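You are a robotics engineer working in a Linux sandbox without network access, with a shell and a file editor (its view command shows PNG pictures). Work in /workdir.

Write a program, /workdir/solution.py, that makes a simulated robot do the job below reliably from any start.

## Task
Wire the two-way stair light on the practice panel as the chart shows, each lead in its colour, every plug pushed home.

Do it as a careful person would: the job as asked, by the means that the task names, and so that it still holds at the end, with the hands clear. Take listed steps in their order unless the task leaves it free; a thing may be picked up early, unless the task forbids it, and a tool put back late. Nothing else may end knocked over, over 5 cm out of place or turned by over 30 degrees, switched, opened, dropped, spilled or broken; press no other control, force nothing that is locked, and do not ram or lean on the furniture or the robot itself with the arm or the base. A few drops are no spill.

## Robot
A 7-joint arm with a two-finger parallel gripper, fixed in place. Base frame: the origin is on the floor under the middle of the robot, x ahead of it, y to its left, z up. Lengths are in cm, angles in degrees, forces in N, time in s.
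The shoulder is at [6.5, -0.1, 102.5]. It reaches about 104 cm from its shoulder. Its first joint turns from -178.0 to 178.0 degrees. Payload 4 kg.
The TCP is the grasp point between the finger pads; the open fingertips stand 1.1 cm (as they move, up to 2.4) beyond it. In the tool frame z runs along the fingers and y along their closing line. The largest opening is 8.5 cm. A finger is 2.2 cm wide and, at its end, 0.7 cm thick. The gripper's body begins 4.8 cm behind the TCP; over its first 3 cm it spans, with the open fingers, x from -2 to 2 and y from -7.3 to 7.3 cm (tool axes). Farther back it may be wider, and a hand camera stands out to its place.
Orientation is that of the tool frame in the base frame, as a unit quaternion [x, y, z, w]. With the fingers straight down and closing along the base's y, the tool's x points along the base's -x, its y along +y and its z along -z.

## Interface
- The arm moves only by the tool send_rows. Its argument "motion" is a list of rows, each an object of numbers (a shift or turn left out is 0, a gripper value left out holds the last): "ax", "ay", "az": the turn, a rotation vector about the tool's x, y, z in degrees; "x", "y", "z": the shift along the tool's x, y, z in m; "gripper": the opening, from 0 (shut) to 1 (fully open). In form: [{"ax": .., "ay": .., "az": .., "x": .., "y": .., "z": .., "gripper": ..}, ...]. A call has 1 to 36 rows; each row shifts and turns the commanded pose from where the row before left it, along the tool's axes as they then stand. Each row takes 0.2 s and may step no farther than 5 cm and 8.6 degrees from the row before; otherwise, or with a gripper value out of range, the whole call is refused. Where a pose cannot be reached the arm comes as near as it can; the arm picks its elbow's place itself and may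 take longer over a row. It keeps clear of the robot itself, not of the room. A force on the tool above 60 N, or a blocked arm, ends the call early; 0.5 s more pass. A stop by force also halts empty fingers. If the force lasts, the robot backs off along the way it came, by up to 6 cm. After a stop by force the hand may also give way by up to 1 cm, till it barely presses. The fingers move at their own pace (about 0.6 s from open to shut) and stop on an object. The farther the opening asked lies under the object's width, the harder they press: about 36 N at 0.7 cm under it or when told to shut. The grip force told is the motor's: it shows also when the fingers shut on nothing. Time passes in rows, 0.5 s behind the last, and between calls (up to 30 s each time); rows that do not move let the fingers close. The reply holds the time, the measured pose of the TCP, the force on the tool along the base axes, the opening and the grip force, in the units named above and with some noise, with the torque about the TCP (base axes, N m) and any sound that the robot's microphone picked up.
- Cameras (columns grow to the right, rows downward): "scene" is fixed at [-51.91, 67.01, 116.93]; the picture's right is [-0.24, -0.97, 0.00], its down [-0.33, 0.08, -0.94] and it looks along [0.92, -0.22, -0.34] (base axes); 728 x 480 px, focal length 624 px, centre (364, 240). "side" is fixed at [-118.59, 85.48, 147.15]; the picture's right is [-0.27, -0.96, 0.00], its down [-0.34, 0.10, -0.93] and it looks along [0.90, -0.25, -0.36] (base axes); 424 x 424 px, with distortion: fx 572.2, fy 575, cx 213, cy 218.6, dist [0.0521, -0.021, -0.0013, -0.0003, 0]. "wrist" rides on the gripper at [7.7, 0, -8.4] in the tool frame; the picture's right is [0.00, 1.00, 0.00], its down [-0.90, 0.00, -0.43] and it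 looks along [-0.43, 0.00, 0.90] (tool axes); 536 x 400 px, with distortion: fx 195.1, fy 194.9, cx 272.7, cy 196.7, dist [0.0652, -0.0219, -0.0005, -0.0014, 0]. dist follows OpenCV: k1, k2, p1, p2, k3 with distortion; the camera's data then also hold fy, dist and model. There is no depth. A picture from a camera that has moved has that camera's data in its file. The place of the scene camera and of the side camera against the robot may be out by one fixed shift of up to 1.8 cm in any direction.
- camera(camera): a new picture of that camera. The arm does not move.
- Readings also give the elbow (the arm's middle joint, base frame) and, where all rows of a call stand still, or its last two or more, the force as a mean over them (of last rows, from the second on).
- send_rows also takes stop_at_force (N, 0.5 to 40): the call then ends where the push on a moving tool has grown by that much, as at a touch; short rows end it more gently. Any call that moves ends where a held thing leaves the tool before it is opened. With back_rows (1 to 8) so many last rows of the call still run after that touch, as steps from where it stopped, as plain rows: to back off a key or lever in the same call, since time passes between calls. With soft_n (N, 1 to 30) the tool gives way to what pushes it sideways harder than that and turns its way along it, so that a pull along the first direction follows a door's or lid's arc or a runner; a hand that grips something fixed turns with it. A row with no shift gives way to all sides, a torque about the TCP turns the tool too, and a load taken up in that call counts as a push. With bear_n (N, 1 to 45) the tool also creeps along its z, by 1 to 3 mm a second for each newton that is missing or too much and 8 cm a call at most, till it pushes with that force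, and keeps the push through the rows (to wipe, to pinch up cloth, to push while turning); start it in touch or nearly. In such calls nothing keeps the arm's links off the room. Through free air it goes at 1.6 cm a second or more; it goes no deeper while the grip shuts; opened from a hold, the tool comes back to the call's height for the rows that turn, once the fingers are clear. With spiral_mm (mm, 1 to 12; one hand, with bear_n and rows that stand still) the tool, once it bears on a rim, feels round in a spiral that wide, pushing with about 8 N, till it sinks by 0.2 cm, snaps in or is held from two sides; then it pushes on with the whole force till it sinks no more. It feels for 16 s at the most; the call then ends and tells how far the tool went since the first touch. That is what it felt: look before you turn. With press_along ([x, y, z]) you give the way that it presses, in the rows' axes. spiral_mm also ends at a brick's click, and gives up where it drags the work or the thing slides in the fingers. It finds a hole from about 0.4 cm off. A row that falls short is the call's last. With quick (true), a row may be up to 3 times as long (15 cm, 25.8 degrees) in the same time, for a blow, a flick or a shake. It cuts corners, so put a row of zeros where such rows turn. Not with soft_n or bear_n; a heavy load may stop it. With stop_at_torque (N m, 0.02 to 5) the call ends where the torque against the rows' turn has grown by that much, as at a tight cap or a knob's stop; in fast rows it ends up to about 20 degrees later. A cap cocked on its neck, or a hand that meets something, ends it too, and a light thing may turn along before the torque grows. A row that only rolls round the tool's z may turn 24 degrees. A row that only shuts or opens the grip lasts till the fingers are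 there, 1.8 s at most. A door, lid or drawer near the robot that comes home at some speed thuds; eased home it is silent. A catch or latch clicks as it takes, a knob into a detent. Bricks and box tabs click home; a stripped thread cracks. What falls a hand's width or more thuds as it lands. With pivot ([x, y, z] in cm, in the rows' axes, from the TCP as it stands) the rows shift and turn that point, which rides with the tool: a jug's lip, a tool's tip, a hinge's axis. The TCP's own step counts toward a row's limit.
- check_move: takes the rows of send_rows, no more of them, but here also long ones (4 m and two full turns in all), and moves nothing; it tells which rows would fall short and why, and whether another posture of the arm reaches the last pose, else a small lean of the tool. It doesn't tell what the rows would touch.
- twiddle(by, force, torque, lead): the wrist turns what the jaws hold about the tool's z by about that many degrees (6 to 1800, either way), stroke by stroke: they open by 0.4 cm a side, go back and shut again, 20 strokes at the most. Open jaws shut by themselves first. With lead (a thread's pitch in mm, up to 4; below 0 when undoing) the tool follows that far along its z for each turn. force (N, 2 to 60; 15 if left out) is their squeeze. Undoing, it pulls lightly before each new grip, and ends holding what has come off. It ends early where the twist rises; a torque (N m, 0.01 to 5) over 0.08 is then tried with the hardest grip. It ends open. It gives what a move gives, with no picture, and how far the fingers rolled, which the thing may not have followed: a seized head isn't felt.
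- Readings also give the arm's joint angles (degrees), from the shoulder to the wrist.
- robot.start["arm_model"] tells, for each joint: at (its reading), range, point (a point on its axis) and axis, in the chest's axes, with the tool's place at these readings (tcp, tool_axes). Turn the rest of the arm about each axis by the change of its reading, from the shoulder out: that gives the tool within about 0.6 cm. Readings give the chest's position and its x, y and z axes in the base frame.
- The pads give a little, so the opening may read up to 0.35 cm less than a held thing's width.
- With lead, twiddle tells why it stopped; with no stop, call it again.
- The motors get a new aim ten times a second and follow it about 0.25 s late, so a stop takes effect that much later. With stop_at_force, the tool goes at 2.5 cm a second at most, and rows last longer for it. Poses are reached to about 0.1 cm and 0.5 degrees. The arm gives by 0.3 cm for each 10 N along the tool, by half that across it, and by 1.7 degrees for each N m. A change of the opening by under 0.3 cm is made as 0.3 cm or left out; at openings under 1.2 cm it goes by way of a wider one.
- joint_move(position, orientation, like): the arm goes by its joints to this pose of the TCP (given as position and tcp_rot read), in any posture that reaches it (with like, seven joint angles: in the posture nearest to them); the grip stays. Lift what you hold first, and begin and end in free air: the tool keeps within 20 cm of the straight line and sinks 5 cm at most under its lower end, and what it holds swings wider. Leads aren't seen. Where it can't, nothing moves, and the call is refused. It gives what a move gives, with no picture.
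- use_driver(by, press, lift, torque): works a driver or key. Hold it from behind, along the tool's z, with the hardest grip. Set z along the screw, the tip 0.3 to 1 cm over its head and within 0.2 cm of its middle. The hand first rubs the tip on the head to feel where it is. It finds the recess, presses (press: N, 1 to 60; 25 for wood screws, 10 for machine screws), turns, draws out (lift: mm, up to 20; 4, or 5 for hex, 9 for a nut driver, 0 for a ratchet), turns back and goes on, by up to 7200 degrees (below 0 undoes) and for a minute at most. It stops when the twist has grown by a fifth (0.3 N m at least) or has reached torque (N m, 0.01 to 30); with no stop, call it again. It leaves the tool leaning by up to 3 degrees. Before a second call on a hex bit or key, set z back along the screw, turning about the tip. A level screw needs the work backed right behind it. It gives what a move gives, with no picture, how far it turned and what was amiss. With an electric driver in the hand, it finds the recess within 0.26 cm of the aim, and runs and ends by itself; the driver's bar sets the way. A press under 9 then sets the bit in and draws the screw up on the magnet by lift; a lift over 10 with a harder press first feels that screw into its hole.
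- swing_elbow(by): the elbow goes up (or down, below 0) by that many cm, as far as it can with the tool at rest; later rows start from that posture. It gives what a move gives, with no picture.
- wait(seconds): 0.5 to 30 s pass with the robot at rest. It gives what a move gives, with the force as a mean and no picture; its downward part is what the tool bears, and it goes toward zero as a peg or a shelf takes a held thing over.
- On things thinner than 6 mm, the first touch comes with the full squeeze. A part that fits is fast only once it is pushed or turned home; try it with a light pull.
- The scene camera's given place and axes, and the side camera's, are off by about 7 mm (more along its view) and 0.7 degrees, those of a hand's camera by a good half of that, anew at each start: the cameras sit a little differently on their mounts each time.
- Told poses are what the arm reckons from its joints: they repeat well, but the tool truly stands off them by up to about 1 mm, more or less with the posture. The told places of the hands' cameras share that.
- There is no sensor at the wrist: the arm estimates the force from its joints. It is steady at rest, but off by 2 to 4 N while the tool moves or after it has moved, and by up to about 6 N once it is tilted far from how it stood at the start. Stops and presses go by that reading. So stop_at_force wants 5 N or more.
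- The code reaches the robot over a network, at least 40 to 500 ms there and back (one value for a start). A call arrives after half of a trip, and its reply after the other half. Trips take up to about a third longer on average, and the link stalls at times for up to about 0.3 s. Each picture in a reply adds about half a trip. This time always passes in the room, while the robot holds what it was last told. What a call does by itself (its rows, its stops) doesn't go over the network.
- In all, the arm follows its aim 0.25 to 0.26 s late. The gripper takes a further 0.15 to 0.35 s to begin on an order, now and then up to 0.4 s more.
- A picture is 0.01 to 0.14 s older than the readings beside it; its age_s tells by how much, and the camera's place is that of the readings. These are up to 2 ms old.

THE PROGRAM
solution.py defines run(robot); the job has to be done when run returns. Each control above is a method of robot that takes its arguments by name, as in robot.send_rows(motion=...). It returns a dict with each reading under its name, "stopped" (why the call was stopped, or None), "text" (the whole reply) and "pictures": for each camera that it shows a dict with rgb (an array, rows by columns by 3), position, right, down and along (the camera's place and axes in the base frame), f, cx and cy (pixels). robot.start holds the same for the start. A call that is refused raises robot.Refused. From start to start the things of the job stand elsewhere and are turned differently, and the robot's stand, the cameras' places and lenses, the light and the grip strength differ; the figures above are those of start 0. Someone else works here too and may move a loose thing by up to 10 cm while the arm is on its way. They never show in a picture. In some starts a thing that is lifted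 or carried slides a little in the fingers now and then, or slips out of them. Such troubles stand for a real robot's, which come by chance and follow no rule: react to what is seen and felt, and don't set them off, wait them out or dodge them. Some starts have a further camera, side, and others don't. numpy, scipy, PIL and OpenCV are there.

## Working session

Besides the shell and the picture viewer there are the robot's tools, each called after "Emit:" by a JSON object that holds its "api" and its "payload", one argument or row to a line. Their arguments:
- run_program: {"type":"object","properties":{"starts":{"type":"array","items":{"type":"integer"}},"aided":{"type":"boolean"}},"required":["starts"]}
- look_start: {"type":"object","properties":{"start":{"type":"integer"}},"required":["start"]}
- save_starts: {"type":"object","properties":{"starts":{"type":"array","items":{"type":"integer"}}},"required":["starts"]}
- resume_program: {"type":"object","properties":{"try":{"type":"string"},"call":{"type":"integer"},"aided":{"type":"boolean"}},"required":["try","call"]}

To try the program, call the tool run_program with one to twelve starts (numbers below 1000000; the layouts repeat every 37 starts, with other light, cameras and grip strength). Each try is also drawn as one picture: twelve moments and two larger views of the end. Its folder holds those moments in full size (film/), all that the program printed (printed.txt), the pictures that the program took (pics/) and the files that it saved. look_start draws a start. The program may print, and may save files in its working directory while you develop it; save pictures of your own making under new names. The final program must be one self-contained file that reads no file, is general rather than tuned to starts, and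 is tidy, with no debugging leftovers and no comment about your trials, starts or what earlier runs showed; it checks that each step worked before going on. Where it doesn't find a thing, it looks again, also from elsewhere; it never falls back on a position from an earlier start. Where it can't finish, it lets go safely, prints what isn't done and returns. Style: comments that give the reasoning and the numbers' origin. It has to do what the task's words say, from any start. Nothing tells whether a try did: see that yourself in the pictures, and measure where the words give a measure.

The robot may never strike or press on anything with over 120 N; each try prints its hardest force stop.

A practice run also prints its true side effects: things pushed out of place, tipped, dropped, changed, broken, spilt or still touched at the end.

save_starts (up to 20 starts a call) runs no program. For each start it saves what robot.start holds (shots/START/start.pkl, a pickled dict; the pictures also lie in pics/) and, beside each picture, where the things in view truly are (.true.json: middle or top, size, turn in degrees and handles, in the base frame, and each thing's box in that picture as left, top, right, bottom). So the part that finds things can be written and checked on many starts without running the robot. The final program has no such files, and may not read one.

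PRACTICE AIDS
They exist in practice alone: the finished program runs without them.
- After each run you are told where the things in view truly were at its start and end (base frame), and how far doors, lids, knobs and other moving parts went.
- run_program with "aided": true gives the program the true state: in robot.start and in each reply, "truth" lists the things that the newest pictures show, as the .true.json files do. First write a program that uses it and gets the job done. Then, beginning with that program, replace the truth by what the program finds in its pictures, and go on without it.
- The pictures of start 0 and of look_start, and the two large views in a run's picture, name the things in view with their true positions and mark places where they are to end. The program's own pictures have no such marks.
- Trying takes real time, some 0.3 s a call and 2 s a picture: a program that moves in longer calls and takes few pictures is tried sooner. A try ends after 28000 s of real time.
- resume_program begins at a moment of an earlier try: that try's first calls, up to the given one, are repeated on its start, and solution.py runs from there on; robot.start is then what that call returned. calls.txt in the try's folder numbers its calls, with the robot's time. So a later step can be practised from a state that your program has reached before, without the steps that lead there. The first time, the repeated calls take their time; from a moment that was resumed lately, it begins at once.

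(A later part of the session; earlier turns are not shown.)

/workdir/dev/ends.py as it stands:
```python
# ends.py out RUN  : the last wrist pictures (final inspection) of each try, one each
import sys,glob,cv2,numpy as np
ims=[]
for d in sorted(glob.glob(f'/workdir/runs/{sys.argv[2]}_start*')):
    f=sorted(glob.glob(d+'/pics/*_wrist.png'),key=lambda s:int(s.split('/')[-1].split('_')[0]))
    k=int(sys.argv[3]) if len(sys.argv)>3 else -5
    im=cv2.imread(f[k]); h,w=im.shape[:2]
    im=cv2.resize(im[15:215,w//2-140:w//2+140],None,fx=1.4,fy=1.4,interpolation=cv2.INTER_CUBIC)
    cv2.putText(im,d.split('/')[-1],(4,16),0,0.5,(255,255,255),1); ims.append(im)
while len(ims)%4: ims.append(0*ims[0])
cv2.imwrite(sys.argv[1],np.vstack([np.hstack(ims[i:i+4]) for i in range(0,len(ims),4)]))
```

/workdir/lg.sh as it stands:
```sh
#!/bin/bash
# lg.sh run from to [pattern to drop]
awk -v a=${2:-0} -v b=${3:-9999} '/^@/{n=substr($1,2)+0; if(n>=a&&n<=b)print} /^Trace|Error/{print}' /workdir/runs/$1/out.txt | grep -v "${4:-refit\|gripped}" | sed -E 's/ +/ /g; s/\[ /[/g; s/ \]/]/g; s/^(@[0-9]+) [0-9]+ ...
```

View /workdir/v/a.png

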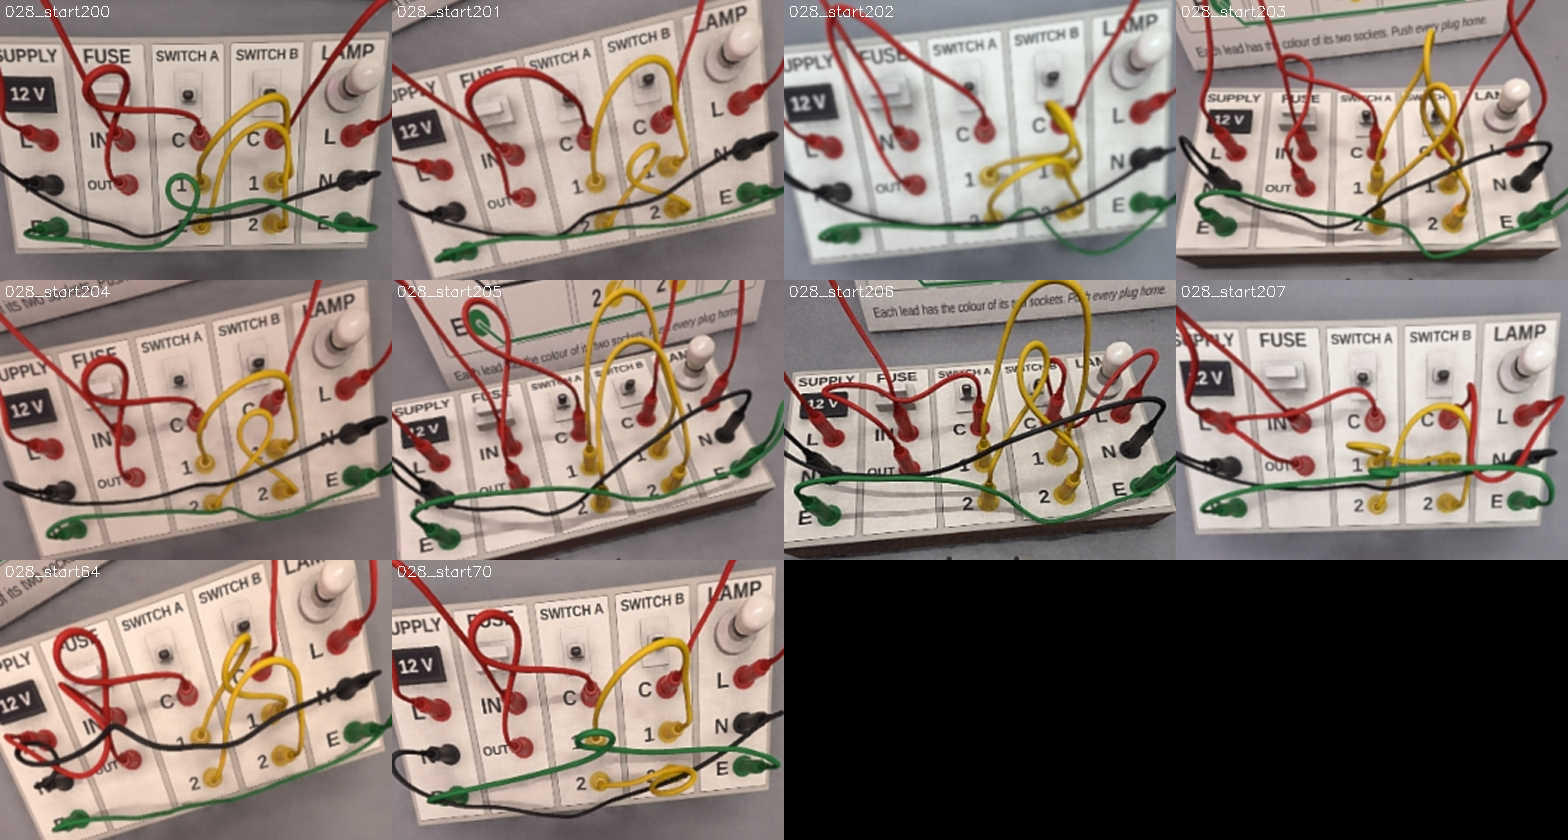

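```bash
cd /workdir; for s in 64 70 200 201 202 203 204 205 206 207; do echo "== $s $(grep -c trouble runs/028_start$s/out.txt) $(grep calibrated runs/028_start$s/out.txt | sed -E 's/ +/ /g' | cut -c1-140)"; python - <<E
import re
last=None;out=[];sock=None
for l in open('runs/028_start$s/out.txt'):
    m=re.search(r'plan .*-> (.*?) \[',l)
    if m:
        if last and sock and sock[-1] in 'NE': out.append(sock+':'+last)
        sock=m.group(1); last=None
    m=re.search(r'pushed \[.*\] (\S+) ?(.*)',l)
    if m: last=m.group(1)+('s' if 'snap' in m.group(2) else '!')
if last and sock: out.append(sock+':'+last)
print('   ',out)
E
done; W=150 bash lg.sh 028_start203 200 720 'refit\|gripped\|held\|gaps\|pushed\|height\|inspected' | head -60
```

```text
== 64 1 @86 101s calibrated [ 0.18 -0.09 -0.11 -0.12 -0.14 0.47 0.28 -0.05 -0.37 0.28 0.46 55.21 26.14 78. -45.12] 0.06 [14 | 9 | 13 | 14 | 13 | 14 
    ['fuse IN:1.57s', 'supply N:1.57s', 'lamp N:1.66s', 'lamp E:1.43s', 'lamp E:1.63s', 'supply E:1.76s']
== 70 0 @77 82s calibrated [ -0.03 -0.04 -0.27 0.11 0.33 0.03 -0.04 0.27 0.02 -0.13 0.04 51.78 36.61 78.01 -45.2 ] 0.07 [14 | 14 | 14 | 14 | 14 | 13
    ['fuse IN:1.59s', 'supply N:1.70s', 'lamp N:1.60s', 'lamp E:1.57s', 'supply E:1.66s']
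== 200 0 @81 85s calibrated [ 0.13 -0.06 0.08 0.47 0.46 -0.16 -0. 0. -0.01 -0.01 -0.02 44.56 36.76 78.01 -45.03] 0.04 [14 | 13 | 11 | 14 | 13 | 12 | 
    ['fuse IN:1.62s', 'supply N:2.00s', 'lamp N:1.96s', 'lamp E:2.04s', 'supply E:1.74s']
== 201 0 @76 99s calibrated [ 0.04 -0.24 -0.09 -0.14 -0.24 -0.11 -0.03 -0.01 -0.03 -0.03 0.01 51.66 29.73 78.03 -44.94] 0.08 [14 | 13 | 11 | 14 | 12 
    ['fuse IN:1.71s', 'supply N:2.07s', 'lamp N:1.58s', 'lamp E:1.90s', 'supply E:1.61s']
== 202 0 @75 94s calibrated [ -0.26 0.27 0.4 0.1 0.21 0.29 0.02 0.01 0.02 0.02 -0.01 51.58 36.75 78.01 -45.04] 0.07 [14 | 7 | 7 | 11 | 8 | 12 | 14 | 
    ['fuse IN:1.72s', 'supply N:1.63s', 'lamp N:1.65s', 'lamp E:1.66s', 'supply E:1.53s']
== 203 5 @73 81s calibrated [ 0.02 0.22 -0.43 -0.58 0.11 0.1 -0.07 -0.01 -0.04 0. 0.01 51.7 43.89 78.02 -45.02] 0.07 [14 | 13 | 12 | 14 | 14 | 14 | 1
    ['fuse IN:1.59s', 'supply N:1.50s', 'lamp N:1.51s', 'lamp E:1.53s', 'supply E:1.27s']
== 204 0 @82 94s calibrated [ -0.36 -0.31 -0.44 -0.18 0.15 0.04 -0.05 0.02 0.02 0.05 -0.02 55.21 33.15 78. -45.09] 0.06 [14 | 14 | 11 | 14 | 14 | 12 
    ['fuse IN:1.58s', 'supply N:1.58s', 'lamp N:1.74s', 'lamp E:1.60s', 'supply E:1.63s']
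== 205 1 @71 83s calibrated [ 0.43 0.23 -0.65 -0.42 -0.08 0.05 -0.04 -0.03 0.03 -0.04 -0.04 62.28 33.28 77.98 -44.94] 0.08 [14 | 10 | 13 | 10 | 14 | 
    ['fuse IN:1.59s', 'supply N:1.52s', 'lamp N:1.47s', 'lamp E:1.51s', 'supply E:1.58s']
== 206 2 @77 81s calibrated [ 0.22 0.45 0.45 -0.38 0.18 0.09 0.03 0. -0.03 0.05 0.03 55.22 40.25 77.98 -45.06] 0.06 [14 | 14 | 12 | 14 | 14 | 14 | 14
    ['fuse IN:1.55s', 'supply N:1.67s', 'lamp N:1.69s', 'lamp E:1.55s', 'supply E:1.63s']
== 207 0 @80 105s calibrated [ 0.18 -0.29 -0.49 -0.15 0.11 0.16 0.13 0.05 0.03 0. -0.04 48.12 40.34 78.01 -45.05] 0.06 [14 | 13 | 14 | 14 | 14 | 14 |
    ['fuse IN:1.98s', 'supply N:1.57s', 'lamp N:2.13s', 'lamp E:1.58s', 'supply E:2.05s']
@262 found [switch B C | lamp L] [33.78 -6.84 -3.33] [r[37 -9.2 -3.3][-0.58 -0.82 0] q0.88 | r[33.8 -6.9 -3.3][-0.58 -0.82 0] q0.86]
@262 plan c4.0 r[33.8 -6.9 -3.3][-0.58 -0.82 0] q0.86 a90 d0.5 m0 pick[55 0 -0] -> None [30.1 -14.8 -1.2] [60 0 0] n4
@296 found [switch B C | lamp L] [29.99 -15.05 -3.13] [r[36.5 -16.6 -3.3][-0.19 -0.98 0] q0.89 | r[30 -15 -3.3][-0.46 -0.89 0] q0.85]
@296 plan c10.7 r[36.5 -16.6 -3.3][-0.19 -0.98 0] q0.89 a72 d0.5 m0 pick[79 0 -18] -> lamp L [15.9 2.4 4.5] [120 0 72] n7
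@307 lowered -0.20 [1.7 2.83 4.6]
@311 lowered -0.22 [2.19 2.9 4]
@315 lowered -0.22 [1.34 2.05 4.5]
@319 lowered -0.17 [2.4 2.83 4.2]
@320 spiral [-0.39 -0.51 0.15] None
@323 lowered -0.15 [2.4 2.26 4.7]
@327 trouble the pin does not find the hole False
@344 found [switch B C | lamp L] [17.13 -9.99 0] [r[11 -10.8 -2.3][0.36 -0.74 -0.56] q0.96 | r[15.5 -9.2 -1.8][-0.18 -0.71 -0.68] q0.97]
@344 plan c6.9 r[15.5 -9.2 -1.8][-0.18 -0.71 -0.68] q0.97 a64 d0.8 m0 pick[76 0 17] -> switch B C [7.4 2.4 4.8] [90 0 64] n7
@354 lowered 0.66 [1.63 0.5 8.2]
@388 found [lamp L] [5.92 -7 -1] [r[2.5 -10.1 -2.1][0.21 -0.76 -0.62] q0.99]
@388 plan c3.4 r[2.5 -10.1 -2.1][0.21 -0.76 -0.62] q0.99 a64 d1.1 m0 pick[98 -9 13] -> lamp L [14.5 2.7 4.8] [80 0 64] n5
@398 lowered 0.70 [1.55 2.83 1]
@455 found [switch A C | fuse OUT] [-29.43 2.18 -3.33] [r[-46.1 -1 -3.3][0.23 -0.97 0] q0.92 | r[-42.2 -0.2 -3.3][0.24 -0.97 0] q0.90]
@471 found [switch A C | fuse OUT] [-46.14 -1 -3.33] [r[-42.2 -0.2 -3.3][0.25 -0.97 0] q0.92 | r[-46.2 -1 -3.3][0.24 -0.97 0] q0.91]
@471 plan c5.8 r[-46.2 -1 -3.3][0.24 -0.97 0] q0.91 a105 d0.5 m0 pick[104 0 15] -> None [-31.9 -15.4 -1] [105 0 15] n4
@506 found [switch A C | fuse OUT] [-31.98 -14.95 -3.13] [r[-32.3 -14.8 -3.3][0.29 -0.96 -0] q0.80 | r[-34.9 -14.5 -3.3][-0.49 -0.87 0] q0.88]
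@506 plan c16.0 r[-34.9 -14.5 -3.3][-0.49 -0.87 0] q0.88 a64 d0.5 m0 pick[61 0 -26] -> fuse OUT [-7.4 -2.1 4.8] [90 0 64] n7
@514 slid [-2.18 -3.93 0] [0.3 0.54 -1.29] [4.66 6.93 9]
@517 trouble something lay under the fingers False
@535 found [switch A C | fuse OUT] [-35.77 -15.96 -0] [r[-31.9 -15.2 -3.3][0.26 -0.97 -0] q0.77 | r[-34.8 -14.8 -3.3][-0.47 -0.88 0] q0.86]
@535 plan c12.3 r[-31.9 -15.2 -3.3][0.26 -0.97 -0] q0.77 a72 d0.5 m0 pick[105 0 -18] -> fuse OUT [-7.4 -2.1 4.5] [90 0 72] n7
@543 slid [-1.14 4.35 0] [0.01 0.14 -0.53] [1.98 0 4.9]
@546 trouble something lay under the fingers False
@570 found [switch A C | fuse OUT] [-33.57 -9.08 0] [r[-32.7 -13.9 -3.3][0.15 -0.99 -0] q0.82 | r[-35.4 -13.2 -3.3][-0.55 -0.83 0] q0.93]
@570 plan c5.3 r[-33.4 -9.7 -3.4][-0.36 -0.92 0.18] q0.93 a120 d0.5 m1 pick[-112 0 -20] -> None [-36.4 -11.9 -0.3] [-108 0 -20] n4
@576 cord 0.36 [-0.03 -0.06 0.14]
@577 towed None
@603 found [switch A C | fuse OUT] [-38.11 -15.04 -2.58] [r[-36.3 -15.2 -3.3][0.04 -1 -0] q0.84 | r[-38.7 -14.4 -3.3][-0.74 -0.67 -0] q0.90]
@603 plan c21.0 r[-36.3 -15.2 -3.3][0.04 -1 -0] q0.84 a72 d0.5 m0 pick[92 0 -18] -> fuse OUT [-7.8 -2.1 4.5] [80 0 72] n7
@611 slid [-0.19 4.5 0] [-0.11 -0.17 -1.28] [2.9 -5.02 8.6]
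@614 trouble something lay under the fingers False
@635 found [switch A C | fuse OUT] [-36.56 -8.77 -0] [r[-35.8 -13.2 -3.3][0.09 -1 -0] q0.85 | r[-38 -12.8 -3.3][-0.63 -0.78 -0] q0.95]
@635 plan c20.2 r[-38 -12.8 -3.3][-0.63 -0.78 -0] q0.95 a64 d0.5 m0 pick[51 0 -26] -> fuse OUT [-8.1 -2 4.8] [70 0 64] n7
@647 slid [-2.82 -3.51 -0] [0.21 0.45 -1.28] [6.15 7.14 8.3]
@650 trouble something lay under the fingers False
@670 found [switch A C | fuse OUT] [-39.04 -14.2 -0] [r[-35.9 -13.8 -3.3][0.1 -0.99 -0] q0.81 | r[-39 -13 -3.3][-0.69 -0.73 0] q0.86]
@670 plan c12.5 r[-39 -13 -3.3][-0.69 -0.73 0] q0.86 a64 d0.5 m0 pick[47 0 -26] -> fuse OUT [-8.5 -1.9 4.8] [60 0 64] n7
@682 lowered 0.18 [1.56 1.27 4.9]
@711 found [switch A C] [-5.92 -7 -1] [r[-4 -9 -0.7][-0.17 -0.86 -0.47] q0.95]
@711 plan c4.2 r[-4 -9 -0.7][-0.17 -0.86 -0.47] q0.95 a64 d1.1 m0 pick[90 21 4] -> switch A C [0.3 2.7 4.8] [100 0 64] n5
```

```bash
cd /workdir; W=150 bash lg.sh 028_start203 1085 9999 'refit\|gaps\|height\|inspected' | tail -14;  W=150 bash lg.sh 028_start64 815 900 'refit\|gaps\|height\|inspected' | head -40
```

```text
@1100 found [supply E] [25.14 -5.94 -3.33] [g[21.5 -8.8 -3.3][0.62 -0.78 0] q0.91]
@1100 plan c8.8 g[21.5 -8.8 -3.3][0.62 -0.78 0] q0.91 a80 d0.5 m0 pick[129 0 -10] -> supply E [-14.8 -6.3 4.2] [90 0 80] n6
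@1102 recheck failed True
@1113 gripped 1.32 [-0.01 -0.04 -0]
@1115 lowered 0.67 [0.99 0.85 6.2]
@1116 spiral [0.01 0.02 -1.09] None
@1117 pushed [0.5 -1.63 11.6] 1.25 heard: snap
@1118 pushed [-0.28 -2.12 24.9] 1.25 heard: snap
@1119 pushed [-0.99 3.68 5.9] 1.27 heard: snap
@828 found [lamp E | supply E] [9.99 -14.04 -2.79] [g[8.1 -10.9 -2.5][-0.67 -0.56 -0.49] q0.89 | g[9.9 -14.1 -2.9][-0.47 -0.8 -0.37] q0.92]
@828 plan c3.5 g[8.1 -10.9 -2.5][-0.67 -0.56 -0.49] q0.89 a64 d0.8 m0 pick[40 0 3] -> lamp E [14.5 -6 4.8] [80 0 64] n5
@837 gripped 1.32 [-0.07 0.02 0.05]
@839 lowered 0.72 [3.82 -0.42 4.8]
@840 pushed [-0.21 -0.64 9] 1.00 
@841 pushed [0.07 0.78 16.1] 1.25 
@842 pushed [-0.49 -1.77 24.1] 1.33 
@843 pushed [-0.56 -0.71 30.3] 1.35 
@844 pushed [0.07 0.35 36.4] 1.49 heard: snap
@845 pushed [1.2 1.2 28.2] 1.49 heard: snap
@846 pushed [0.85 0.85 6.9] 1.43 heard: snap
@850 trouble something is caught under the plug False
@867 found [lamp E | supply E] [8.21 -10.86 0] [g[10.6 -14.4 -2.8][-0.35 -0.85 -0.39] q0.90 | g[8 -10.9 -2.5][-0.67 -0.52 -0.52] q0.89]
@867 plan c3.4 g[10.6 -14.4 -2.8][-0.35 -0.85 -0.39] q0.90 a64 d1.1 m0 pick[68 0 -3] -> lamp E [15.6 -5.5 4.8] [120 0 64] n5
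@878 gripped 1.40 [0.07 0.05 0.04]
@880 lowered 0.56 [0.92 -0.92 6.8]
@881 spiral [-0.02 0 -1.08] stopped in row 10: it sank and bears again, or is held from two sides
@882 pushed [-1.27 -1.56 12.6] 1.09 
@883 pushed [-0.56 -1.13 18.4] 1.20 
@884 pushed [0.21 2.48 19.2] 1.63 heard: snap
@885 pushed [-1.48 -0.22 26.5] 1.63 heard: snap
@886 pushed [1.06 1.49 4.4] 1.63 heard: snap
```

Emit:
{"api": "run_program", "payload": {
  "starts": [208,209,210,211,212,213,214,215,216,217,218,219]
}}

```text
start 208: the program ran to its end; ended at 1824 s after 1069 calls; force stops 0; side effects: none; picture: runs/029_start208/film.png
truly, at the start (base frame, cm): red patch lead middle [8.7, 54.4, 74.3]; red patch plug middle [2.9, 47.8, 74.6], turned -28.0 degrees; red patch plug middle [6.4, 45.9, 74.6], turned -29.0 degrees; red patch lead middle [12.6, 63.3, 74.3]; red patch plug middle [3.8, 63.0, 74.6], turned -75.0 degrees; red patch plug middle [4.8, 59.1, 74.6], turned -75.0 degrees; red patch lead middle [69.0, 5.1, 74.3]; red patch plug middle [60.3, 3.6, 74.6], turned -67.0 degrees; red patch plug middle [61.9, -0.1, 74.6], turned -67.0 degrees; yellow patch lead middle [14.2, 34.4, 74.3]; yellow patch plug middle [19.9, 28.3, 74.6], turned 57.0 degrees; yellow patch plug middle [22.1, 31.7, 74.6], turned 57.0 degrees; yellow patch lead middle [37.7, 10.1, 74.3]; yellow patch plug middle [36.2, 18.3, 74.6], turned -155.0 degrees; yellow patch plug middle [32.6, 16.7, 74.6], turned -155.0 degrees; black patch lead middle [21.6, 62.7, 74.3]
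truly, at the end (base frame, cm): red patch lead middle [37.0, 45.7, 87.2]; red patch plug middle [33.5, 46.7, 79.2], turned -34.0 degrees; red patch plug middle [38.8, 41.4, 79.2], turned 3.0 degrees; red patch lead middle [41.0, 38.8, 87.2]; red patch plug middle [35.8, 38.5, 79.2], turned -84.0 degrees; red patch plug middle [44.0, 36.2, 79.2], turned -14.0 degrees; red patch lead middle [53.4, 28.7, 87.3]; red patch plug middle [49.2, 31.0, 79.2], turned -105.0 degrees; red patch plug middle [54.5, 25.7, 79.2], turned -77.0 degrees; yellow patch lead middle [41.1, 29.1, 86.1]; yellow patch plug middle [43.3, 25.1, 79.2], turned -49.0 degrees; yellow patch plug middle [38.1, 30.2, 79.2], turned 5.0 degrees; yellow patch lead middle [43.3, 31.0, 86.3]; yellow patch plug middle [46.2, 28.0, 79.2], turned -105.0 degrees; yellow patch plug middle [41.0, 33.2, 79.2], turned -46.0 degrees; black patch lead middle [37.5, 33.3, 82.7]
supply N to lamp N: the plug has been moved
All 14 plugs are home.

start 209: the program ran to its end; ended at 1762 s after 870 calls; force stops 0; side effects: none; picture: runs/029_start209/film.png
truly, at the start (base frame, cm): red patch lead middle [23.5, 52.8, 74.3]; red patch plug middle [16.9, 46.7, 74.6], turned -32.0 degrees; red patch plug middle [20.3, 44.6, 74.6], turned -32.0 degrees; red patch lead middle [28.1, 67.2, 74.3]; red patch plug middle [21.6, 61.2, 74.6], turned -34.0 degrees; red patch plug middle [24.9, 59.0, 74.6], turned -34.0 degrees; red patch lead middle [70.8, 2.2, 74.3]; red patch plug middle [64.6, -4.1, 74.6], turned -32.0 degrees; red patch plug middle [68.1, -6.2, 74.6], turned -32.0 degrees; yellow patch lead middle [25.5, 34.4, 74.3]; yellow patch plug middle [31.5, 28.6, 74.6], turned 60.0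 degrees; yellow patch plug middle [33.5, 32.0, 74.6], turned 60.0 degrees; yellow patch lead middle [47.9, 9.8, 74.3]; yellow patch plug middle [43.5, 16.9, 74.6], turned -134.0 degrees; yellow patch plug middle [40.7, 14.0, 74.6], turned -134.0 degrees; black patch lead middle [37.3, 60.4, 74.3]
truly, at the end (base frame, cm): red patch lead middle [47.7, 42.1, 87.2]; red patch plug middle [44.1, 43.1, 79.2], turned 7.0 degrees; red patch plug middle [49.4, 37.9, 79.2], turned -13.0 degrees; red patch lead middle [50.9, 35.3, 86.5]; red patch plug middle [54.6, 32.7, 79.2], turned -37.0 degrees; red patch plug middle [46.4, 34.9, 79.2], turned -5.0 degrees; red patch lead middle [64.6, 26.6, 86.6]; red patch plug middle [59.8, 27.4, 79.2], turned -35.0 degrees; red patch plug middle [65.1, 22.2, 79.2], turned -48.0 degrees; yellow patch lead middle [52.2, 25.6, 86.1]; yellow patch plug middle [53.9, 21.5, 79.2], turned -66.0 degrees; yellow patch plug middle [48.7, 26.7, 79.2], turned -5.0 degrees; yellow patch lead middle [54.8, 27.1, 86.6]; yellow patch plug middle [56.8, 24.5, 79.2], turned -105.0 degrees; yellow patch plug middle [51.6, 29.7, 79.2], turned -52.0 degrees; black patch lead middle [48.5, 30.1, 83.2]
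All 14 plugs are home.

start 210: the program ran to its end; ended at 1723 s after 908 calls; force stops 0; side effects: none; picture: runs/029_start210/film.png
truly, at the start (base frame, cm): red patch lead middle [23.9, 57.6, 74.3]; red patch plug middle [20.0, 49.7, 74.6], turned -13.0 degrees; red patch plug middle [23.9, 48.8, 74.6], turned -13.0 degrees; red patch lead middle [20.1, 68.0, 74.3]; red patch plug middle [15.4, 60.6, 74.6], turned -20.0 degrees; red patch plug middle [19.1, 59.3, 74.6], turned -20.0 degrees; red patch lead middle [78.1, 6.1, 74.3]; red patch plug middle [70.0, 2.7, 74.6], turned -54.0 degrees; red patch plug middle [72.3, -0.5, 74.6], turned -54.0 degrees; yellow patch lead middle [29.8, 39.7, 74.3]; yellow patch plug middle [32.4, 33.0, 74.6], turned 17.0 degrees; yellow patch plug middle [36.2, 34.2, 74.6], turned 17.0 degrees; yellow patch lead middle [48.9, 19.4, 74.3]; yellow patch plug middle [45.2, 26.9, 74.6], turned -140.0 degrees; yellow patch plug middle [42.2, 24.3, 74.6], turned -140.0 degrees; black patch lead middle [38.1, 53.6, 74.3]
truly, at the end (base frame, cm): red patch lead middle [51.1, 45.7, 87.3]; red patch plug middle [47.7, 46.7, 79.2], turned -9.0 degrees; red patch plug middle [52.9, 41.4, 79.2], turned -27.0 degrees; red patch lead middle [54.6, 38.9, 86.5]; red patch plug middle [58.1, 36.2, 79.2], turned -45.0 degrees; red patch plug middle [49.9, 38.5, 79.2], turned -13.0 degrees; red patch lead middle [63.4, 28.2, 84.6]; red patch plug middle [63.4, 31.0, 79.2], turned -35.0 degrees; red patch plug middle [68.6, 25.7, 79.2], turned -90.0 degrees; yellow patch lead middle [55.6, 27.8, 86.2]; yellow patch plug middle [57.4, 25.0, 79.2], turned -39.0 degrees; yellow patch plug middle [52.2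, 30.2, 79.2], turned -15.0 degrees; yellow patch lead middle [58.9, 32.1, 86.7]; yellow patch plug middle [55.2, 33.2, 79.2], turned -33.0 degrees; yellow patch plug middle [60.4, 28.0, 79.2], turned -44.0 degrees; black patch lead middle [51.9, 33.3, 83.1]
supply N to lamp N: something lay under the fingers
All 14 plugs are home.

start 211: the program ran to its end; ended at 2286 s after 1135 calls; force stops 0; side effects: none; picture: runs/029_start211/film.png
truly, at the start (base frame, cm): red patch lead middle [22.5, 63.5, 74.3]; red patch plug middle [15.4, 58.3, 74.6], turned -41.0 degrees; red patch plug middle [18.4, 55.6, 74.6], turned -41.0 degrees; red patch lead middle [13.4, 74.7, 74.3]; red patch plug middle [8.9, 67.1, 74.6], turned -18.0 degrees; red patch plug middle [12.7, 65.9, 74.6], turned -18.0 degrees; red patch lead middle [71.8, 11.0, 74.4]; red patch plug middle [65.2, 5.1, 74.6], turned -34.0 degrees; red patch plug middle [70.4, 1.7, 74.7], turned -18.0 degrees; yellow patch lead middle [19.3, 40.3, 74.3]; yellow patch plug middle [21.7, 32.3, 74.6], turned 31.0 degrees; yellow patch plug middle [25.1, 34.4, 74.6], turned 31.0 degrees; yellow patch lead middle [46.1, 11.1, 74.3]; yellow patch plug middle [41.2, 18.1, 74.6], turned -121.0 degrees; yellow patch plug middle [39.2, 14.6, 74.6], turned -121.0 degrees; black patch lead middle [20.1, 51.3, 74.3]
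truly, at the end (base frame, cm): red patch lead middle [38.2, 45.3, 86.9]; red patch plug middle [33.5, 46.7, 79.2], turned -83.0 degrees; red patch plug middle [38.8, 41.4, 79.2], turned -52.0 degrees; red patch lead middle [40.9, 35.4, 86.8]; red patch plug middle [35.8, 38.5, 79.2], turned -101.0 degrees; red patch plug middle [44.0, 36.2, 79.2], turned 32.0 degrees; red patch lead middle [54.1, 30.3, 86.3]; red patch plug middle [49.2, 31.0, 79.2], turned -26.0 degrees; red patch plug middle [54.4, 25.7, 79.2], turned -46.0 degrees; yellow patch lead middle [42.6, 29.5, 86.1]; yellow patch plug middle [38.0, 30.3, 79.2], turned -105.0 degrees; yellow patch plug middle [43.3, 25.0, 79.2], turned 33.0 degrees; yellow patch lead middle [45.6, 32.5, 85.8]; yellow patch plug middle [41.0, 33.2, 79.2], turned 30.0 degrees; yellow patch plug middle [46.2, 28.0, 79.2], turned -5.0 degrees; black patch lead middle [40.5, 32.9, 87.4]
switch B C to lamp L: the plug did not snap home
switch A C to fuse OUT: something is caught under the plug
All 14 plugs are home.

start 212: the program ran to its end; ended at 1863 s after 901 calls; force stops 0; side effects: none; picture: runs/029_start212/film.png
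truly, at the start (base frame, cm): red patch lead middle [34.1, 51.7, 74.3]; red patch plug middle [25.9, 48.7, 74.6], turned -60.0 degrees; red patch plug middle [27.9, 45.3, 74.6], turned -60.0 degrees; red patch lead middle [29.3, 66.6, 74.3]; red patch plug middle [24.7, 59.1, 74.6], turned -19.0 degrees; red patch plug middle [28.4, 57.8, 74.6], turned -19.0 degrees; red patch lead middle [88.2, 10.5, 75.6]; red patch plug middle [81.9, 4.6, 74.8], turned 42.0 degrees; red patch plug middle [84.8, 2.7, 74.7], turned -115.0 degrees; yellow patch lead middle [31.6, 30.0, 74.3]; yellow patch plug middle [34.2, 22.0, 74.6], turned 32.0 degrees; yellow patch plug middle [37.6, 24.1, 74.6], turned 32.0 degrees; yellow patch lead middle [47.5, 9.0, 74.3]; yellow patch plug middle [44.7, 16.8, 74.6], turned -146.0 degrees; yellow patch plug middle [41.3, 14.6, 74.6], turned -146.0 degrees; black patch lead middle [45.0, 48.5, 74.3]
truly, at the end (base frame, cm): red patch lead middle [50.3, 34.8, 86.0]; red patch plug middle [47.7, 39.6, 79.2], turned -9.0 degrees; red patch plug middle [52.9, 34.4, 79.2], turned -24.0 degrees; red patch lead middle [54.6, 32.2, 86.2]; red patch plug middle [58.1, 29.1, 79.2], turned -21.0 degrees; red patch plug middle [49.9, 31.4, 79.2], turned -16.0 degrees; red patch lead middle [68.2, 23.3, 86.5]; red patch plug middle [63.4, 23.9, 79.2], turned -33.0 degrees; red patch plug middle [68.6, 18.7, 79.2], turned -34.0 degrees; yellow patch lead middle [59.3, 24.9, 86.6]; yellow patch plug middle [55.2, 26.2, 79.2], turned -35.0 degrees; yellow patch plug middle [60.4, 20.9, 79.2], turned -45.0 degrees; yellow patch lead middle [57.4, 22.5, 85.6]; yellow patch plug middle [52.2, 23.2, 79.2], turned -105.0 degrees; yellow patch plug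 middle [57.4, 18.0, 79.2], turned -36.0 degrees; black patch lead middle [53.8, 27.8, 86.2]
switch B C to lamp L: the plug did not arrive: stopped in row 1: the held thing left the tool; the commanded pose is now the measured one
All 14 plugs are home.

start 213: the program ran to its end; ended at 1702 s after 858 calls; force stops 0; side effects: none; picture: runs/029_start213/film.png
truly, at the start (base frame, cm): red patch lead middle [17.7, 61.8, 74.4]; red patch plug middle [9.2, 60.2, 74.6], turned -65.0 degrees; red patch plug middle [10.4, 56.7, 74.6], turned -65.0 degrees; red patch lead middle [5.1, 75.7, 74.3]; red patch plug middle [1.2, 67.8, 74.6], turned -13.0 degrees; red patch plug middle [5.1, 66.9, 74.6], turned -13.0 degrees; red patch lead middle [68.4, 17.5, 74.3]; red patch plug middle [59.8, 15.7, 74.6], turned -65.0 degrees; red patch plug middle [61.5, 12.0, 74.6], turned -65.0 degrees; yellow patch lead middle [12.6, 44.5, 74.3]; yellow patch plug middle [20.0, 40.6, 74.6], turned 77.0 degrees; yellow patch plug middle [20.9, 44.5, 74.6], turned 77.0 degrees; yellow patch lead middle [36.4, 27.2, 74.3]; yellow patch plug middle [30.6, 33.2, 74.6], turned -122.0 degrees; yellow patch plug middle [28.5, 29.8, 74.6], turned -122.0 degrees; black patch lead middle [23.5, 61.5, 74.3]
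truly, at the end (base frame, cm): red patch lead middle [39.2, 53.9, 84.6]; red patch plug middle [33.5, 53.8, 79.2], turned -90.0 degrees; red patch plug middle [38.8, 48.5, 79.2], turned -55.0 degrees; red patch lead middle [40.7, 46.8, 85.6]; red patch plug middle [44.0, 43.3, 79.2], turned -44.0 degrees; red patch plug middle [35.8, 45.5, 79.2], turned -65.0 degrees; red patch lead middle [52.5, 36.9, 87.4]; red patch plug middle [49.2, 38.1, 79.2], turned -26.0 degrees; red patch plug middle [54.5, 32.8, 79.2], turned -14.0 degrees; yellow patch lead middle [45.3, 39.0, 86.6]; yellow patch plug middle [41.0, 40.3, 79.2], turned -65.0 degrees; yellow patch plug middle [46.3, 35.1, 79.2], turned -33.0 degrees; yellow patch lead middle [43.1, 36.9, 85.3]; yellow patch plug middle [38.0, 37.3, 79.2], turned -94.0 degrees; yellow patch plug middle [43.3, 32.1, 79.2], turned 26.0 degrees; black patch lead middle [40.8, 40.8, 86.8]
All 14 plugs are home.

start 214: the program ran to its end; ended at 1872 s after 1102 calls; force stops 0; side effects: none; picture: runs/029_start214/film.png
truly, at the start (base frame, cm): red patch lead middle [21.8, 72.6, 74.3]; red patch plug middle [16.0, 66.0, 74.6], turned -29.0 degrees; red patch plug middle [19.5, 64.1, 74.6], turned -29.0 degrees; red patch lead middle [19.7, 82.4, 74.3]; red patch plug middle [11.9, 78.3, 74.6], turned -50.0 degrees; red patch plug middle [14.4, 75.3, 74.6], turned -50.0 degrees; red patch lead middle [75.6, 23.0, 74.3]; red patch plug middle [68.9, 17.4, 74.6], turned -37.0 degrees; red patch plug middle [72.0, 15.0, 74.6], turned -37.0 degrees; yellow patch lead middle [19.0, 49.0, 74.3]; yellow patch plug middle [24.8, 43.2, 74.6], turned 57.0 degrees; yellow patch plug middle [27.0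, 46.5, 74.6], turned 57.0 degrees; yellow patch lead middle [43.6, 30.5, 74.3]; yellow patch plug middle [37.7, 36.3, 74.6], turned -120.0 degrees; yellow patch plug middle [35.7, 32.9, 74.6], turned -120.0 degrees; black patch lead middle [24.4, 64.9, 74.3]
truly, at the end (base frame, cm): red patch lead middle [41.5, 55.6, 87.2]; red patch plug middle [37.1, 57.3, 79.2], turned -85.0 degrees; red patch plug middle [42.3, 52.0, 79.2], turned -49.0 degrees; red patch lead middle [44.3, 50.3, 85.7]; red patch plug middle [47.5, 46.8, 79.2], turned -42.0 degrees; red patch plug middle [39.3, 49.1, 79.2], turned -54.0 degrees; red patch lead middle [56.2, 40.2, 86.9]; red patch plug middle [58.0, 36.4, 79.2], turned -47.0 degrees; red patch plug middle [52.8, 41.6, 79.4], turned -25.0 degrees; yellow patch lead middle [48.5, 42.4, 86.7]; yellow patch plug middle [44.6, 43.8, 79.2], turned -65.0 degrees; yellow patch plug middle [49.8, 38.6, 79.2], turned -77.0 degrees; yellow patch lead middle [45.4, 40.2, 86.5]; yellow patch plug middle [41.6, 40.9, 79.2], turned -30.0 degrees; yellow patch plug middle [46.8, 35.6, 79.2], turned -15.0 degrees; black patch lead middle [41.1, 44.2, 82.8]
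switch A 2 to switch B 2: the plug did not arrive: it fell short
All 14 plugs are home.

start 215: the program ran to its end; ended at 1529 s after 857 calls; force stops 0; side effects: none; picture: runs/029_start215/film.png
truly, at the start (base frame, cm): red patch lead middle [23.4, 58.5, 74.5]; red patch plug middle [14.6, 59.3, 74.7], turned -85.0 degrees; red patch plug middle [15.2, 55.3, 74.6], turned -80.0 degrees; red patch lead middle [11.0, 59.3, 74.3]; red patch plug middle [4.9, 53.4, 74.6], turned -41.0 degrees; red patch plug middle [7.9, 50.8, 74.6], turned -41.0 degrees; red patch lead middle [73.4, 18.5, 74.3]; red patch plug middle [66.5, 13.0, 74.6], turned -39.0 degrees; red patch plug middle [69.6, 10.5, 74.6], turned -39.0 degrees; yellow patch lead middle [23.7, 39.1, 74.3]; yellow patch plug middle [25.7, 31.0, 74.6], turned 28.0 degrees; yellow patch plug middle [29.2, 32.9, 74.6], turned 27.0 degrees; yellow patch lead middle [46.4, 12.4, 74.3]; yellow patch plug middle [45.4, 20.6, 74.6], turned -159.0 degrees; yellow patch plug middle [41.7, 19.2, 74.6], turned -159.0 degrees; black patch lead middle [21.2, 56.2, 74.3]
truly, at the end (base frame, cm): red patch lead middle [41.9, 50.1, 85.8]; red patch plug middle [37.1, 50.2, 79.2], turned -12.0 degrees; red patch plug middle [42.3, 45.0, 79.2], turned -58.0 degrees; red patch lead middle [44.2, 43.1, 86.8]; red patch plug middle [39.3, 42.0, 79.2], turned -75.0 degrees; red patch plug middle [47.5, 39.7, 79.2], turned -80.0 degrees; red patch lead middle [56.2, 33.5, 87.1]; red patch plug middle [58.0, 29.3, 79.2], turned -15.0 degrees; red patch plug middle [52.8, 34.5, 79.2], turned 57.0 degrees; yellow patch lead middle [45.1, 32.4, 86.2]; yellow patch plug middle [46.8,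 28.6, 79.2], turned -49.0 degrees; yellow patch plug middle [41.6, 33.8, 79.2], turned 5.0 degrees; yellow patch lead middle [48.2, 34.7, 86.4]; yellow patch plug middle [49.8, 31.5, 79.2], turned -105.0 degrees; yellow patch plug middle [44.6, 36.8, 79.2], turned -32.0 degrees; black patch lead middle [41.4, 37.4, 83.2]
All 14 plugs are home.

start 216: the program ran to its end; ended at 2082 s after 1080 calls; force stops 0; side effects: none; picture: runs/029_start216/film.png
truly, at the start (base frame, cm): red patch lead middle [25.4, 54.6, 74.5]; red patch plug middle [16.5, 53.3, 74.6], turned -70.0 degrees; red patch plug middle [18.8, 48.7, 74.7], turned -61.0 degrees; red patch lead middle [28.5, 74.6, 74.3]; red patch plug middle [20.9, 70.0, 74.6], turned -46.0 degrees; red patch plug middle [23.7, 67.1, 74.6], turned -46.0 degrees; red patch lead middle [75.9, 15.4, 74.3]; red patch plug middle [69.3, 9.6, 74.6], turned -36.0 degrees; red patch plug middle [72.5, 7.3, 74.6], turned -36.0 degrees; yellow patch lead middle [23.0, 34.7, 74.3]; yellow patch plug middle [29.3, 29.3, 74.6], turned 63.0 degrees; yellow patch plug middle [31.1, 32.9, 74.6], turned 63.0 degrees; yellow patch lead middle [51.9, 10.6, 74.3]; yellow patch plug middle [46.3, 16.4, 74.6], turned -119.0 degrees; yellow patch plug middle [44.4, 12.9, 74.6], turned -119.0 degrees; black patch lead middle [25.6, 52.2, 74.3]
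truly, at the end (base frame, cm): red patch lead middle [44.0, 45.7, 87.3]; red patch plug middle [40.6, 46.7, 79.2], turned -13.0 degrees; red patch plug middle [45.8, 41.4, 79.2], turned -14.0 degrees; red patch lead middle [47.5, 38.5, 86.6]; red patch plug middle [51.1, 36.2, 79.2], turned -72.0 degrees; red patch plug middle [42.9, 38.5, 79.2], turned -4.0 degrees; red patch lead middle [61.1, 30.0, 86.7]; red patch plug middle [56.3, 31.0, 79.2], turned -34.0 degrees; red patch plug middle [61.5, 25.7, 79.2], turned -68.0 degrees; yellow patch lead middle [48.4, 28.9, 86.2]; yellow patch plug middle [50.4, 25.0, 79.2], turned -56.0 degrees; yellow patch plug middle [45.1, 30.2, 79.2], turned -5.0 degrees; yellow patch lead middle [51.0, 30.6, 86.2]; yellow patch plug middle [53.3, 28.0, 79.2], turned -93.0 degrees; yellow patch plug middle [48.1, 33.2, 79.2], turned -60.0 degrees; black patch lead middle [50.1, 35.4, 84.9]
supply N to lamp N: the plug has been moved
supply N to lamp N: something lay under the fingers
supply N to lamp N: the pin does not find the hole
All 14 plugs are home.

start 217: the program ran to its end; ended at 1709 s after 970 calls; force stops 0; side effects: none; picture: runs/029_start217/film.png
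truly, at the start (base frame, cm): red patch lead middle [17.9, 57.6, 74.3]; red patch plug middle [11.4, 51.7, 74.6], turned -35.0 degrees; red patch plug middle [14.6, 49.4, 74.6], turned -35.0 degrees; red patch lead middle [27.3, 70.7, 74.3]; red patch plug middle [18.6, 69.7, 74.6], turned -71.0 degrees; red patch plug middle [19.9, 65.9, 74.6], turned -71.0 degrees; red patch lead middle [75.0, 10.9, 74.3]; red patch plug middle [66.2, 9.6, 74.6], turned -69.0 degrees; red patch plug middle [67.7, 5.9, 74.6], turned -69.0 degrees; yellow patch lead middle [27.7, 34.2, 74.3]; yellow patch plug middle [31.8, 27.0, 74.6], turned 43.0 degrees; yellow patch plug middle [34.7, 29.7, 74.6], turned 43.0 degrees; yellow patch lead middle [45.5, 15.4, 74.3]; yellow patch plug middle [40.9, 22.4, 74.6], turned -132.0 degrees; yellow patch plug middle [38.2, 19.4, 74.6], turned -132.0 degrees; black patch lead middle [27.5, 57.2, 74.3]
truly, at the end (base frame, cm): red patch lead middle [43.9, 45.7, 87.3]; red patch plug middle [40.6, 46.7, 79.2], turned -46.0 degrees; red patch plug middle [45.8, 41.4, 79.2], turned -3.0 degrees; red patch lead middle [47.8, 40.0, 85.1]; red patch plug middle [51.0, 36.2, 79.2], turned 8.0 degrees; red patch plug middle [42.9, 38.5, 79.2], turned -98.0 degrees; red patch lead middle [60.3, 30.4, 87.0]; red patch plug middle [56.3, 31.0, 79.2], turned -60.0 degrees; red patch plug middle [61.5, 25.7, 79.2], turned -16.0 degrees; yellow patch lead middle [48.2, 28.7, 86.4]; yellow patch plug middle [50.4, 25.0, 79.2], turned -24.0 degrees; yellow patch plug middle [45.1, 30.2, 79.2], turned -5.0 degrees; yellow patch lead middle [51.8, 31.3, 86.3]; yellow patch plug middle [53.3, 28.0, 79.2], turned -95.0 degrees; yellow patch plug middle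 [48.1, 33.2, 79.2], turned -44.0 degrees; black patch lead middle [48.7, 33.8, 85.8]
supply N to lamp N: the fingers did not close on the plug alone
All 14 plugs are home.

start 218: the program ran to its end; ended at 1713 s after 777 calls; force stops 0; side effects: none; picture: runs/029_start218/film.png
truly, at the start (base frame, cm): red patch lead middle [24.3, 64.2, 74.3]; red patch plug middle [20.0, 56.5, 74.6], turned -17.0 degrees; red patch plug middle [23.8, 55.4, 74.6], turned -17.0 degrees; red patch lead middle [23.3, 74.7, 74.3]; red patch plug middle [17.9, 67.7, 74.6], turned -25.0 degrees; red patch plug middle [21.5, 66.0, 74.6], turned -25.0 degrees; red patch lead middle [70.6, 11.8, 74.3]; red patch plug middle [65.0, 4.9, 74.6], turned -26.0 degrees; red patch plug middle [68.6, 3.2, 74.6], turned -26.0 degrees; yellow patch lead middle [25.4, 41.5, 74.3]; yellow patch plug middle [28.8, 35.5, 74.6], turned 22.0 degrees; yellow patch plug middle [32.5, 37.0, 74.6], turned 22.0 degrees; yellow patch lead middle [49.6, 12.5, 74.3]; yellow patch plug middle [49.0, 20.8, 74.6], turned -162.0 degrees; yellow patch plug middle [45.2, 19.5, 74.6], turned -162.0 degrees; black patch lead middle [28.8, 58.0, 74.3]
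truly, at the end (base frame, cm): red patch lead middle [48.6, 48.6, 87.1]; red patch plug middle [44.1, 50.2, 79.2], turned -85.0 degrees; red patch plug middle [49.4, 45.0, 79.2], turned -50.0 degrees; red patch lead middle [51.1, 42.4, 86.5]; red patch plug middle [54.6, 39.7, 79.2], turned -45.0 degrees; red patch plug middle [46.4, 42.0, 79.2], turned -15.0 degrees; red patch lead middle [64.4, 33.2, 87.0]; red patch plug middle [59.8, 34.5, 79.2], turned -45.0 degrees; red patch plug middle [65.1, 29.3, 79.2], turned -61.0 degrees; yellow patch lead middle [50.7, 30.3, 86.2]; yellow patch plug middle [53.9, 28.6, 79.2], turned -26.0 degrees; yellow patch plug middle [48.7, 33.8, 79.2], turned -4.0 degrees; yellow patch lead middle [55.0, 34.7, 86.5]; yellow patch plug middle [56.9, 31.5, 79.2], turned -86.0 degrees; yellow patch plug middle [51.6, 36.8, 79.2], turned -67.0 degrees; black patch lead middle [47.3, 35.1, 83.1]
All 14 plugs are home.

start 219: the program ran to its end; ended at 1899 s after 1023 calls; force stops 0; side effects: none; picture: runs/029_start219/film.png
truly, at the start (base frame, cm): red patch lead middle [31.4, 67.0, 74.3]; red patch plug middle [22.8, 64.9, 74.6], turned -64.0 degrees; red patch plug middle [24.6, 61.3, 74.6], turned -64.0 degrees; red patch lead middle [11.3, 67.9, 74.3]; red patch plug middle [7.3, 60.1, 74.6], turned -14.0 degrees; red patch plug middle [11.1, 59.1, 74.6], turned -14.0 degrees; red patch lead middle [78.3, 21.4, 74.3]; red patch plug middle [73.7, 14.0, 74.7], turned -17.0 degrees; red patch plug middle [77.6, 12.5, 74.6], turned -18.0 degrees; yellow patch lead middle [26.3, 46.7, 74.3]; yellow patch plug middle [29.6, 39.0, 74.6], turned 37.0 degrees; yellow patch plug middle [32.8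, 41.4, 74.6], turned 37.0 degrees; yellow patch lead middle [41.4, 20.9, 74.3]; yellow patch plug middle [42.0, 29.2, 74.6], turned -170.0 degrees; yellow patch plug middle [38.0, 28.5, 74.6], turned -170.0 degrees; black patch lead middle [23.9, 63.5, 74.5]
truly, at the end (base frame, cm): red patch lead middle [44.8, 52.2, 86.6]; red patch plug middle [45.8, 48.5, 79.2], turned -64.0 degrees; red patch plug middle [40.6, 53.7, 79.2], turned -59.0 degrees; red patch lead middle [60.2, 37.5, 87.0]; red patch plug middle [56.3, 38.1, 79.2], turned -52.0 degrees; red patch plug middle [61.5, 32.8, 79.2], turned -16.0 degrees; red patch lead middle [47.7, 47.1, 86.6]; red patch plug middle [42.9, 45.5, 79.2], turned -22.0 degrees; red patch plug middle [51.1, 43.3, 79.2], turned -25.0 degrees; yellow patch lead middle [50.5, 36.9, 85.0]; yellow patch plug middle [45.1, 37.3, 79.2], turned -85.0 degrees; yellow patch plug middle [50.4, 32.1, 79.2], turned -27.0 degrees; yellow patch lead middle [52.0, 38.5, 86.9]; yellow patch plug middle [48.1, 40.3, 79.2], turned -74.0 degrees; yellow patch plug middle [53.3, 35.1, 79.2], turned -53.0 degrees; black patch lead middle [45.4, 42.1, 83.7]
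All 14 plugs are home.
```

```bash
cd /workdir; python dev/ends.py v/a.png 029; grep -n "switch B C" runs/029_start214/out.txt | sed -E 's/ +/ /g' | cut -c1-170; grep -h "height" runs/028_*/out.txt runs/029_*/out.txt | python -c "
import sys,re,numpy as np
m=[];n=[]
for l in sys.stdin:
    v=[float(x) for x in re.findall(r'-?\d+\.\d*',l.split('[')[-1])]
    n.append(len(v))
    if len(v)>=3: m.append(np.median(v))
print(len(n),np.bincount(n)); print(np.unique(np.round(m,2),return_counts=True))"
```

```text
235:@244 521s found [switch B C | lamp L] [39.78 -0.86 -3.35] [r[39.8 -1. -3.3][ 0.13 -0.99 0. ] q0.88 | r[35.9 -1.5 -3.3][ 0.14 -0.99 0. ] q0.85]
263:@273 562s found [switch B C | lamp L] [33.99 -8.81 -2.09] [r[34.1 -8.8 -2.2][ 0.28 -0.96 0.02] q0.89]
264:@273 563s plan c11.0 r[34.1 -8.8 -2.2][ 0.28 -0.96 0.02] q0.89 a64 d0.8 m0 pick[107. -12. -27.] -> switch B C [8. 2.5 4.8] [110. 0. 64.] n7
526:@539 977s height switch B C [0.2 0.15 0.15]
220 [  0   0   1 122  81  11   2   3]
(array([-0.1 , -0.05, -0.02,  0.  ,  0.02,  0.05,  0.08,  0.1 ,  0.12,
        0.15,  0.2 ]), array([ 2, 14, 11, 77, 16, 69,  7, 17,  1,  4,  1]))
```

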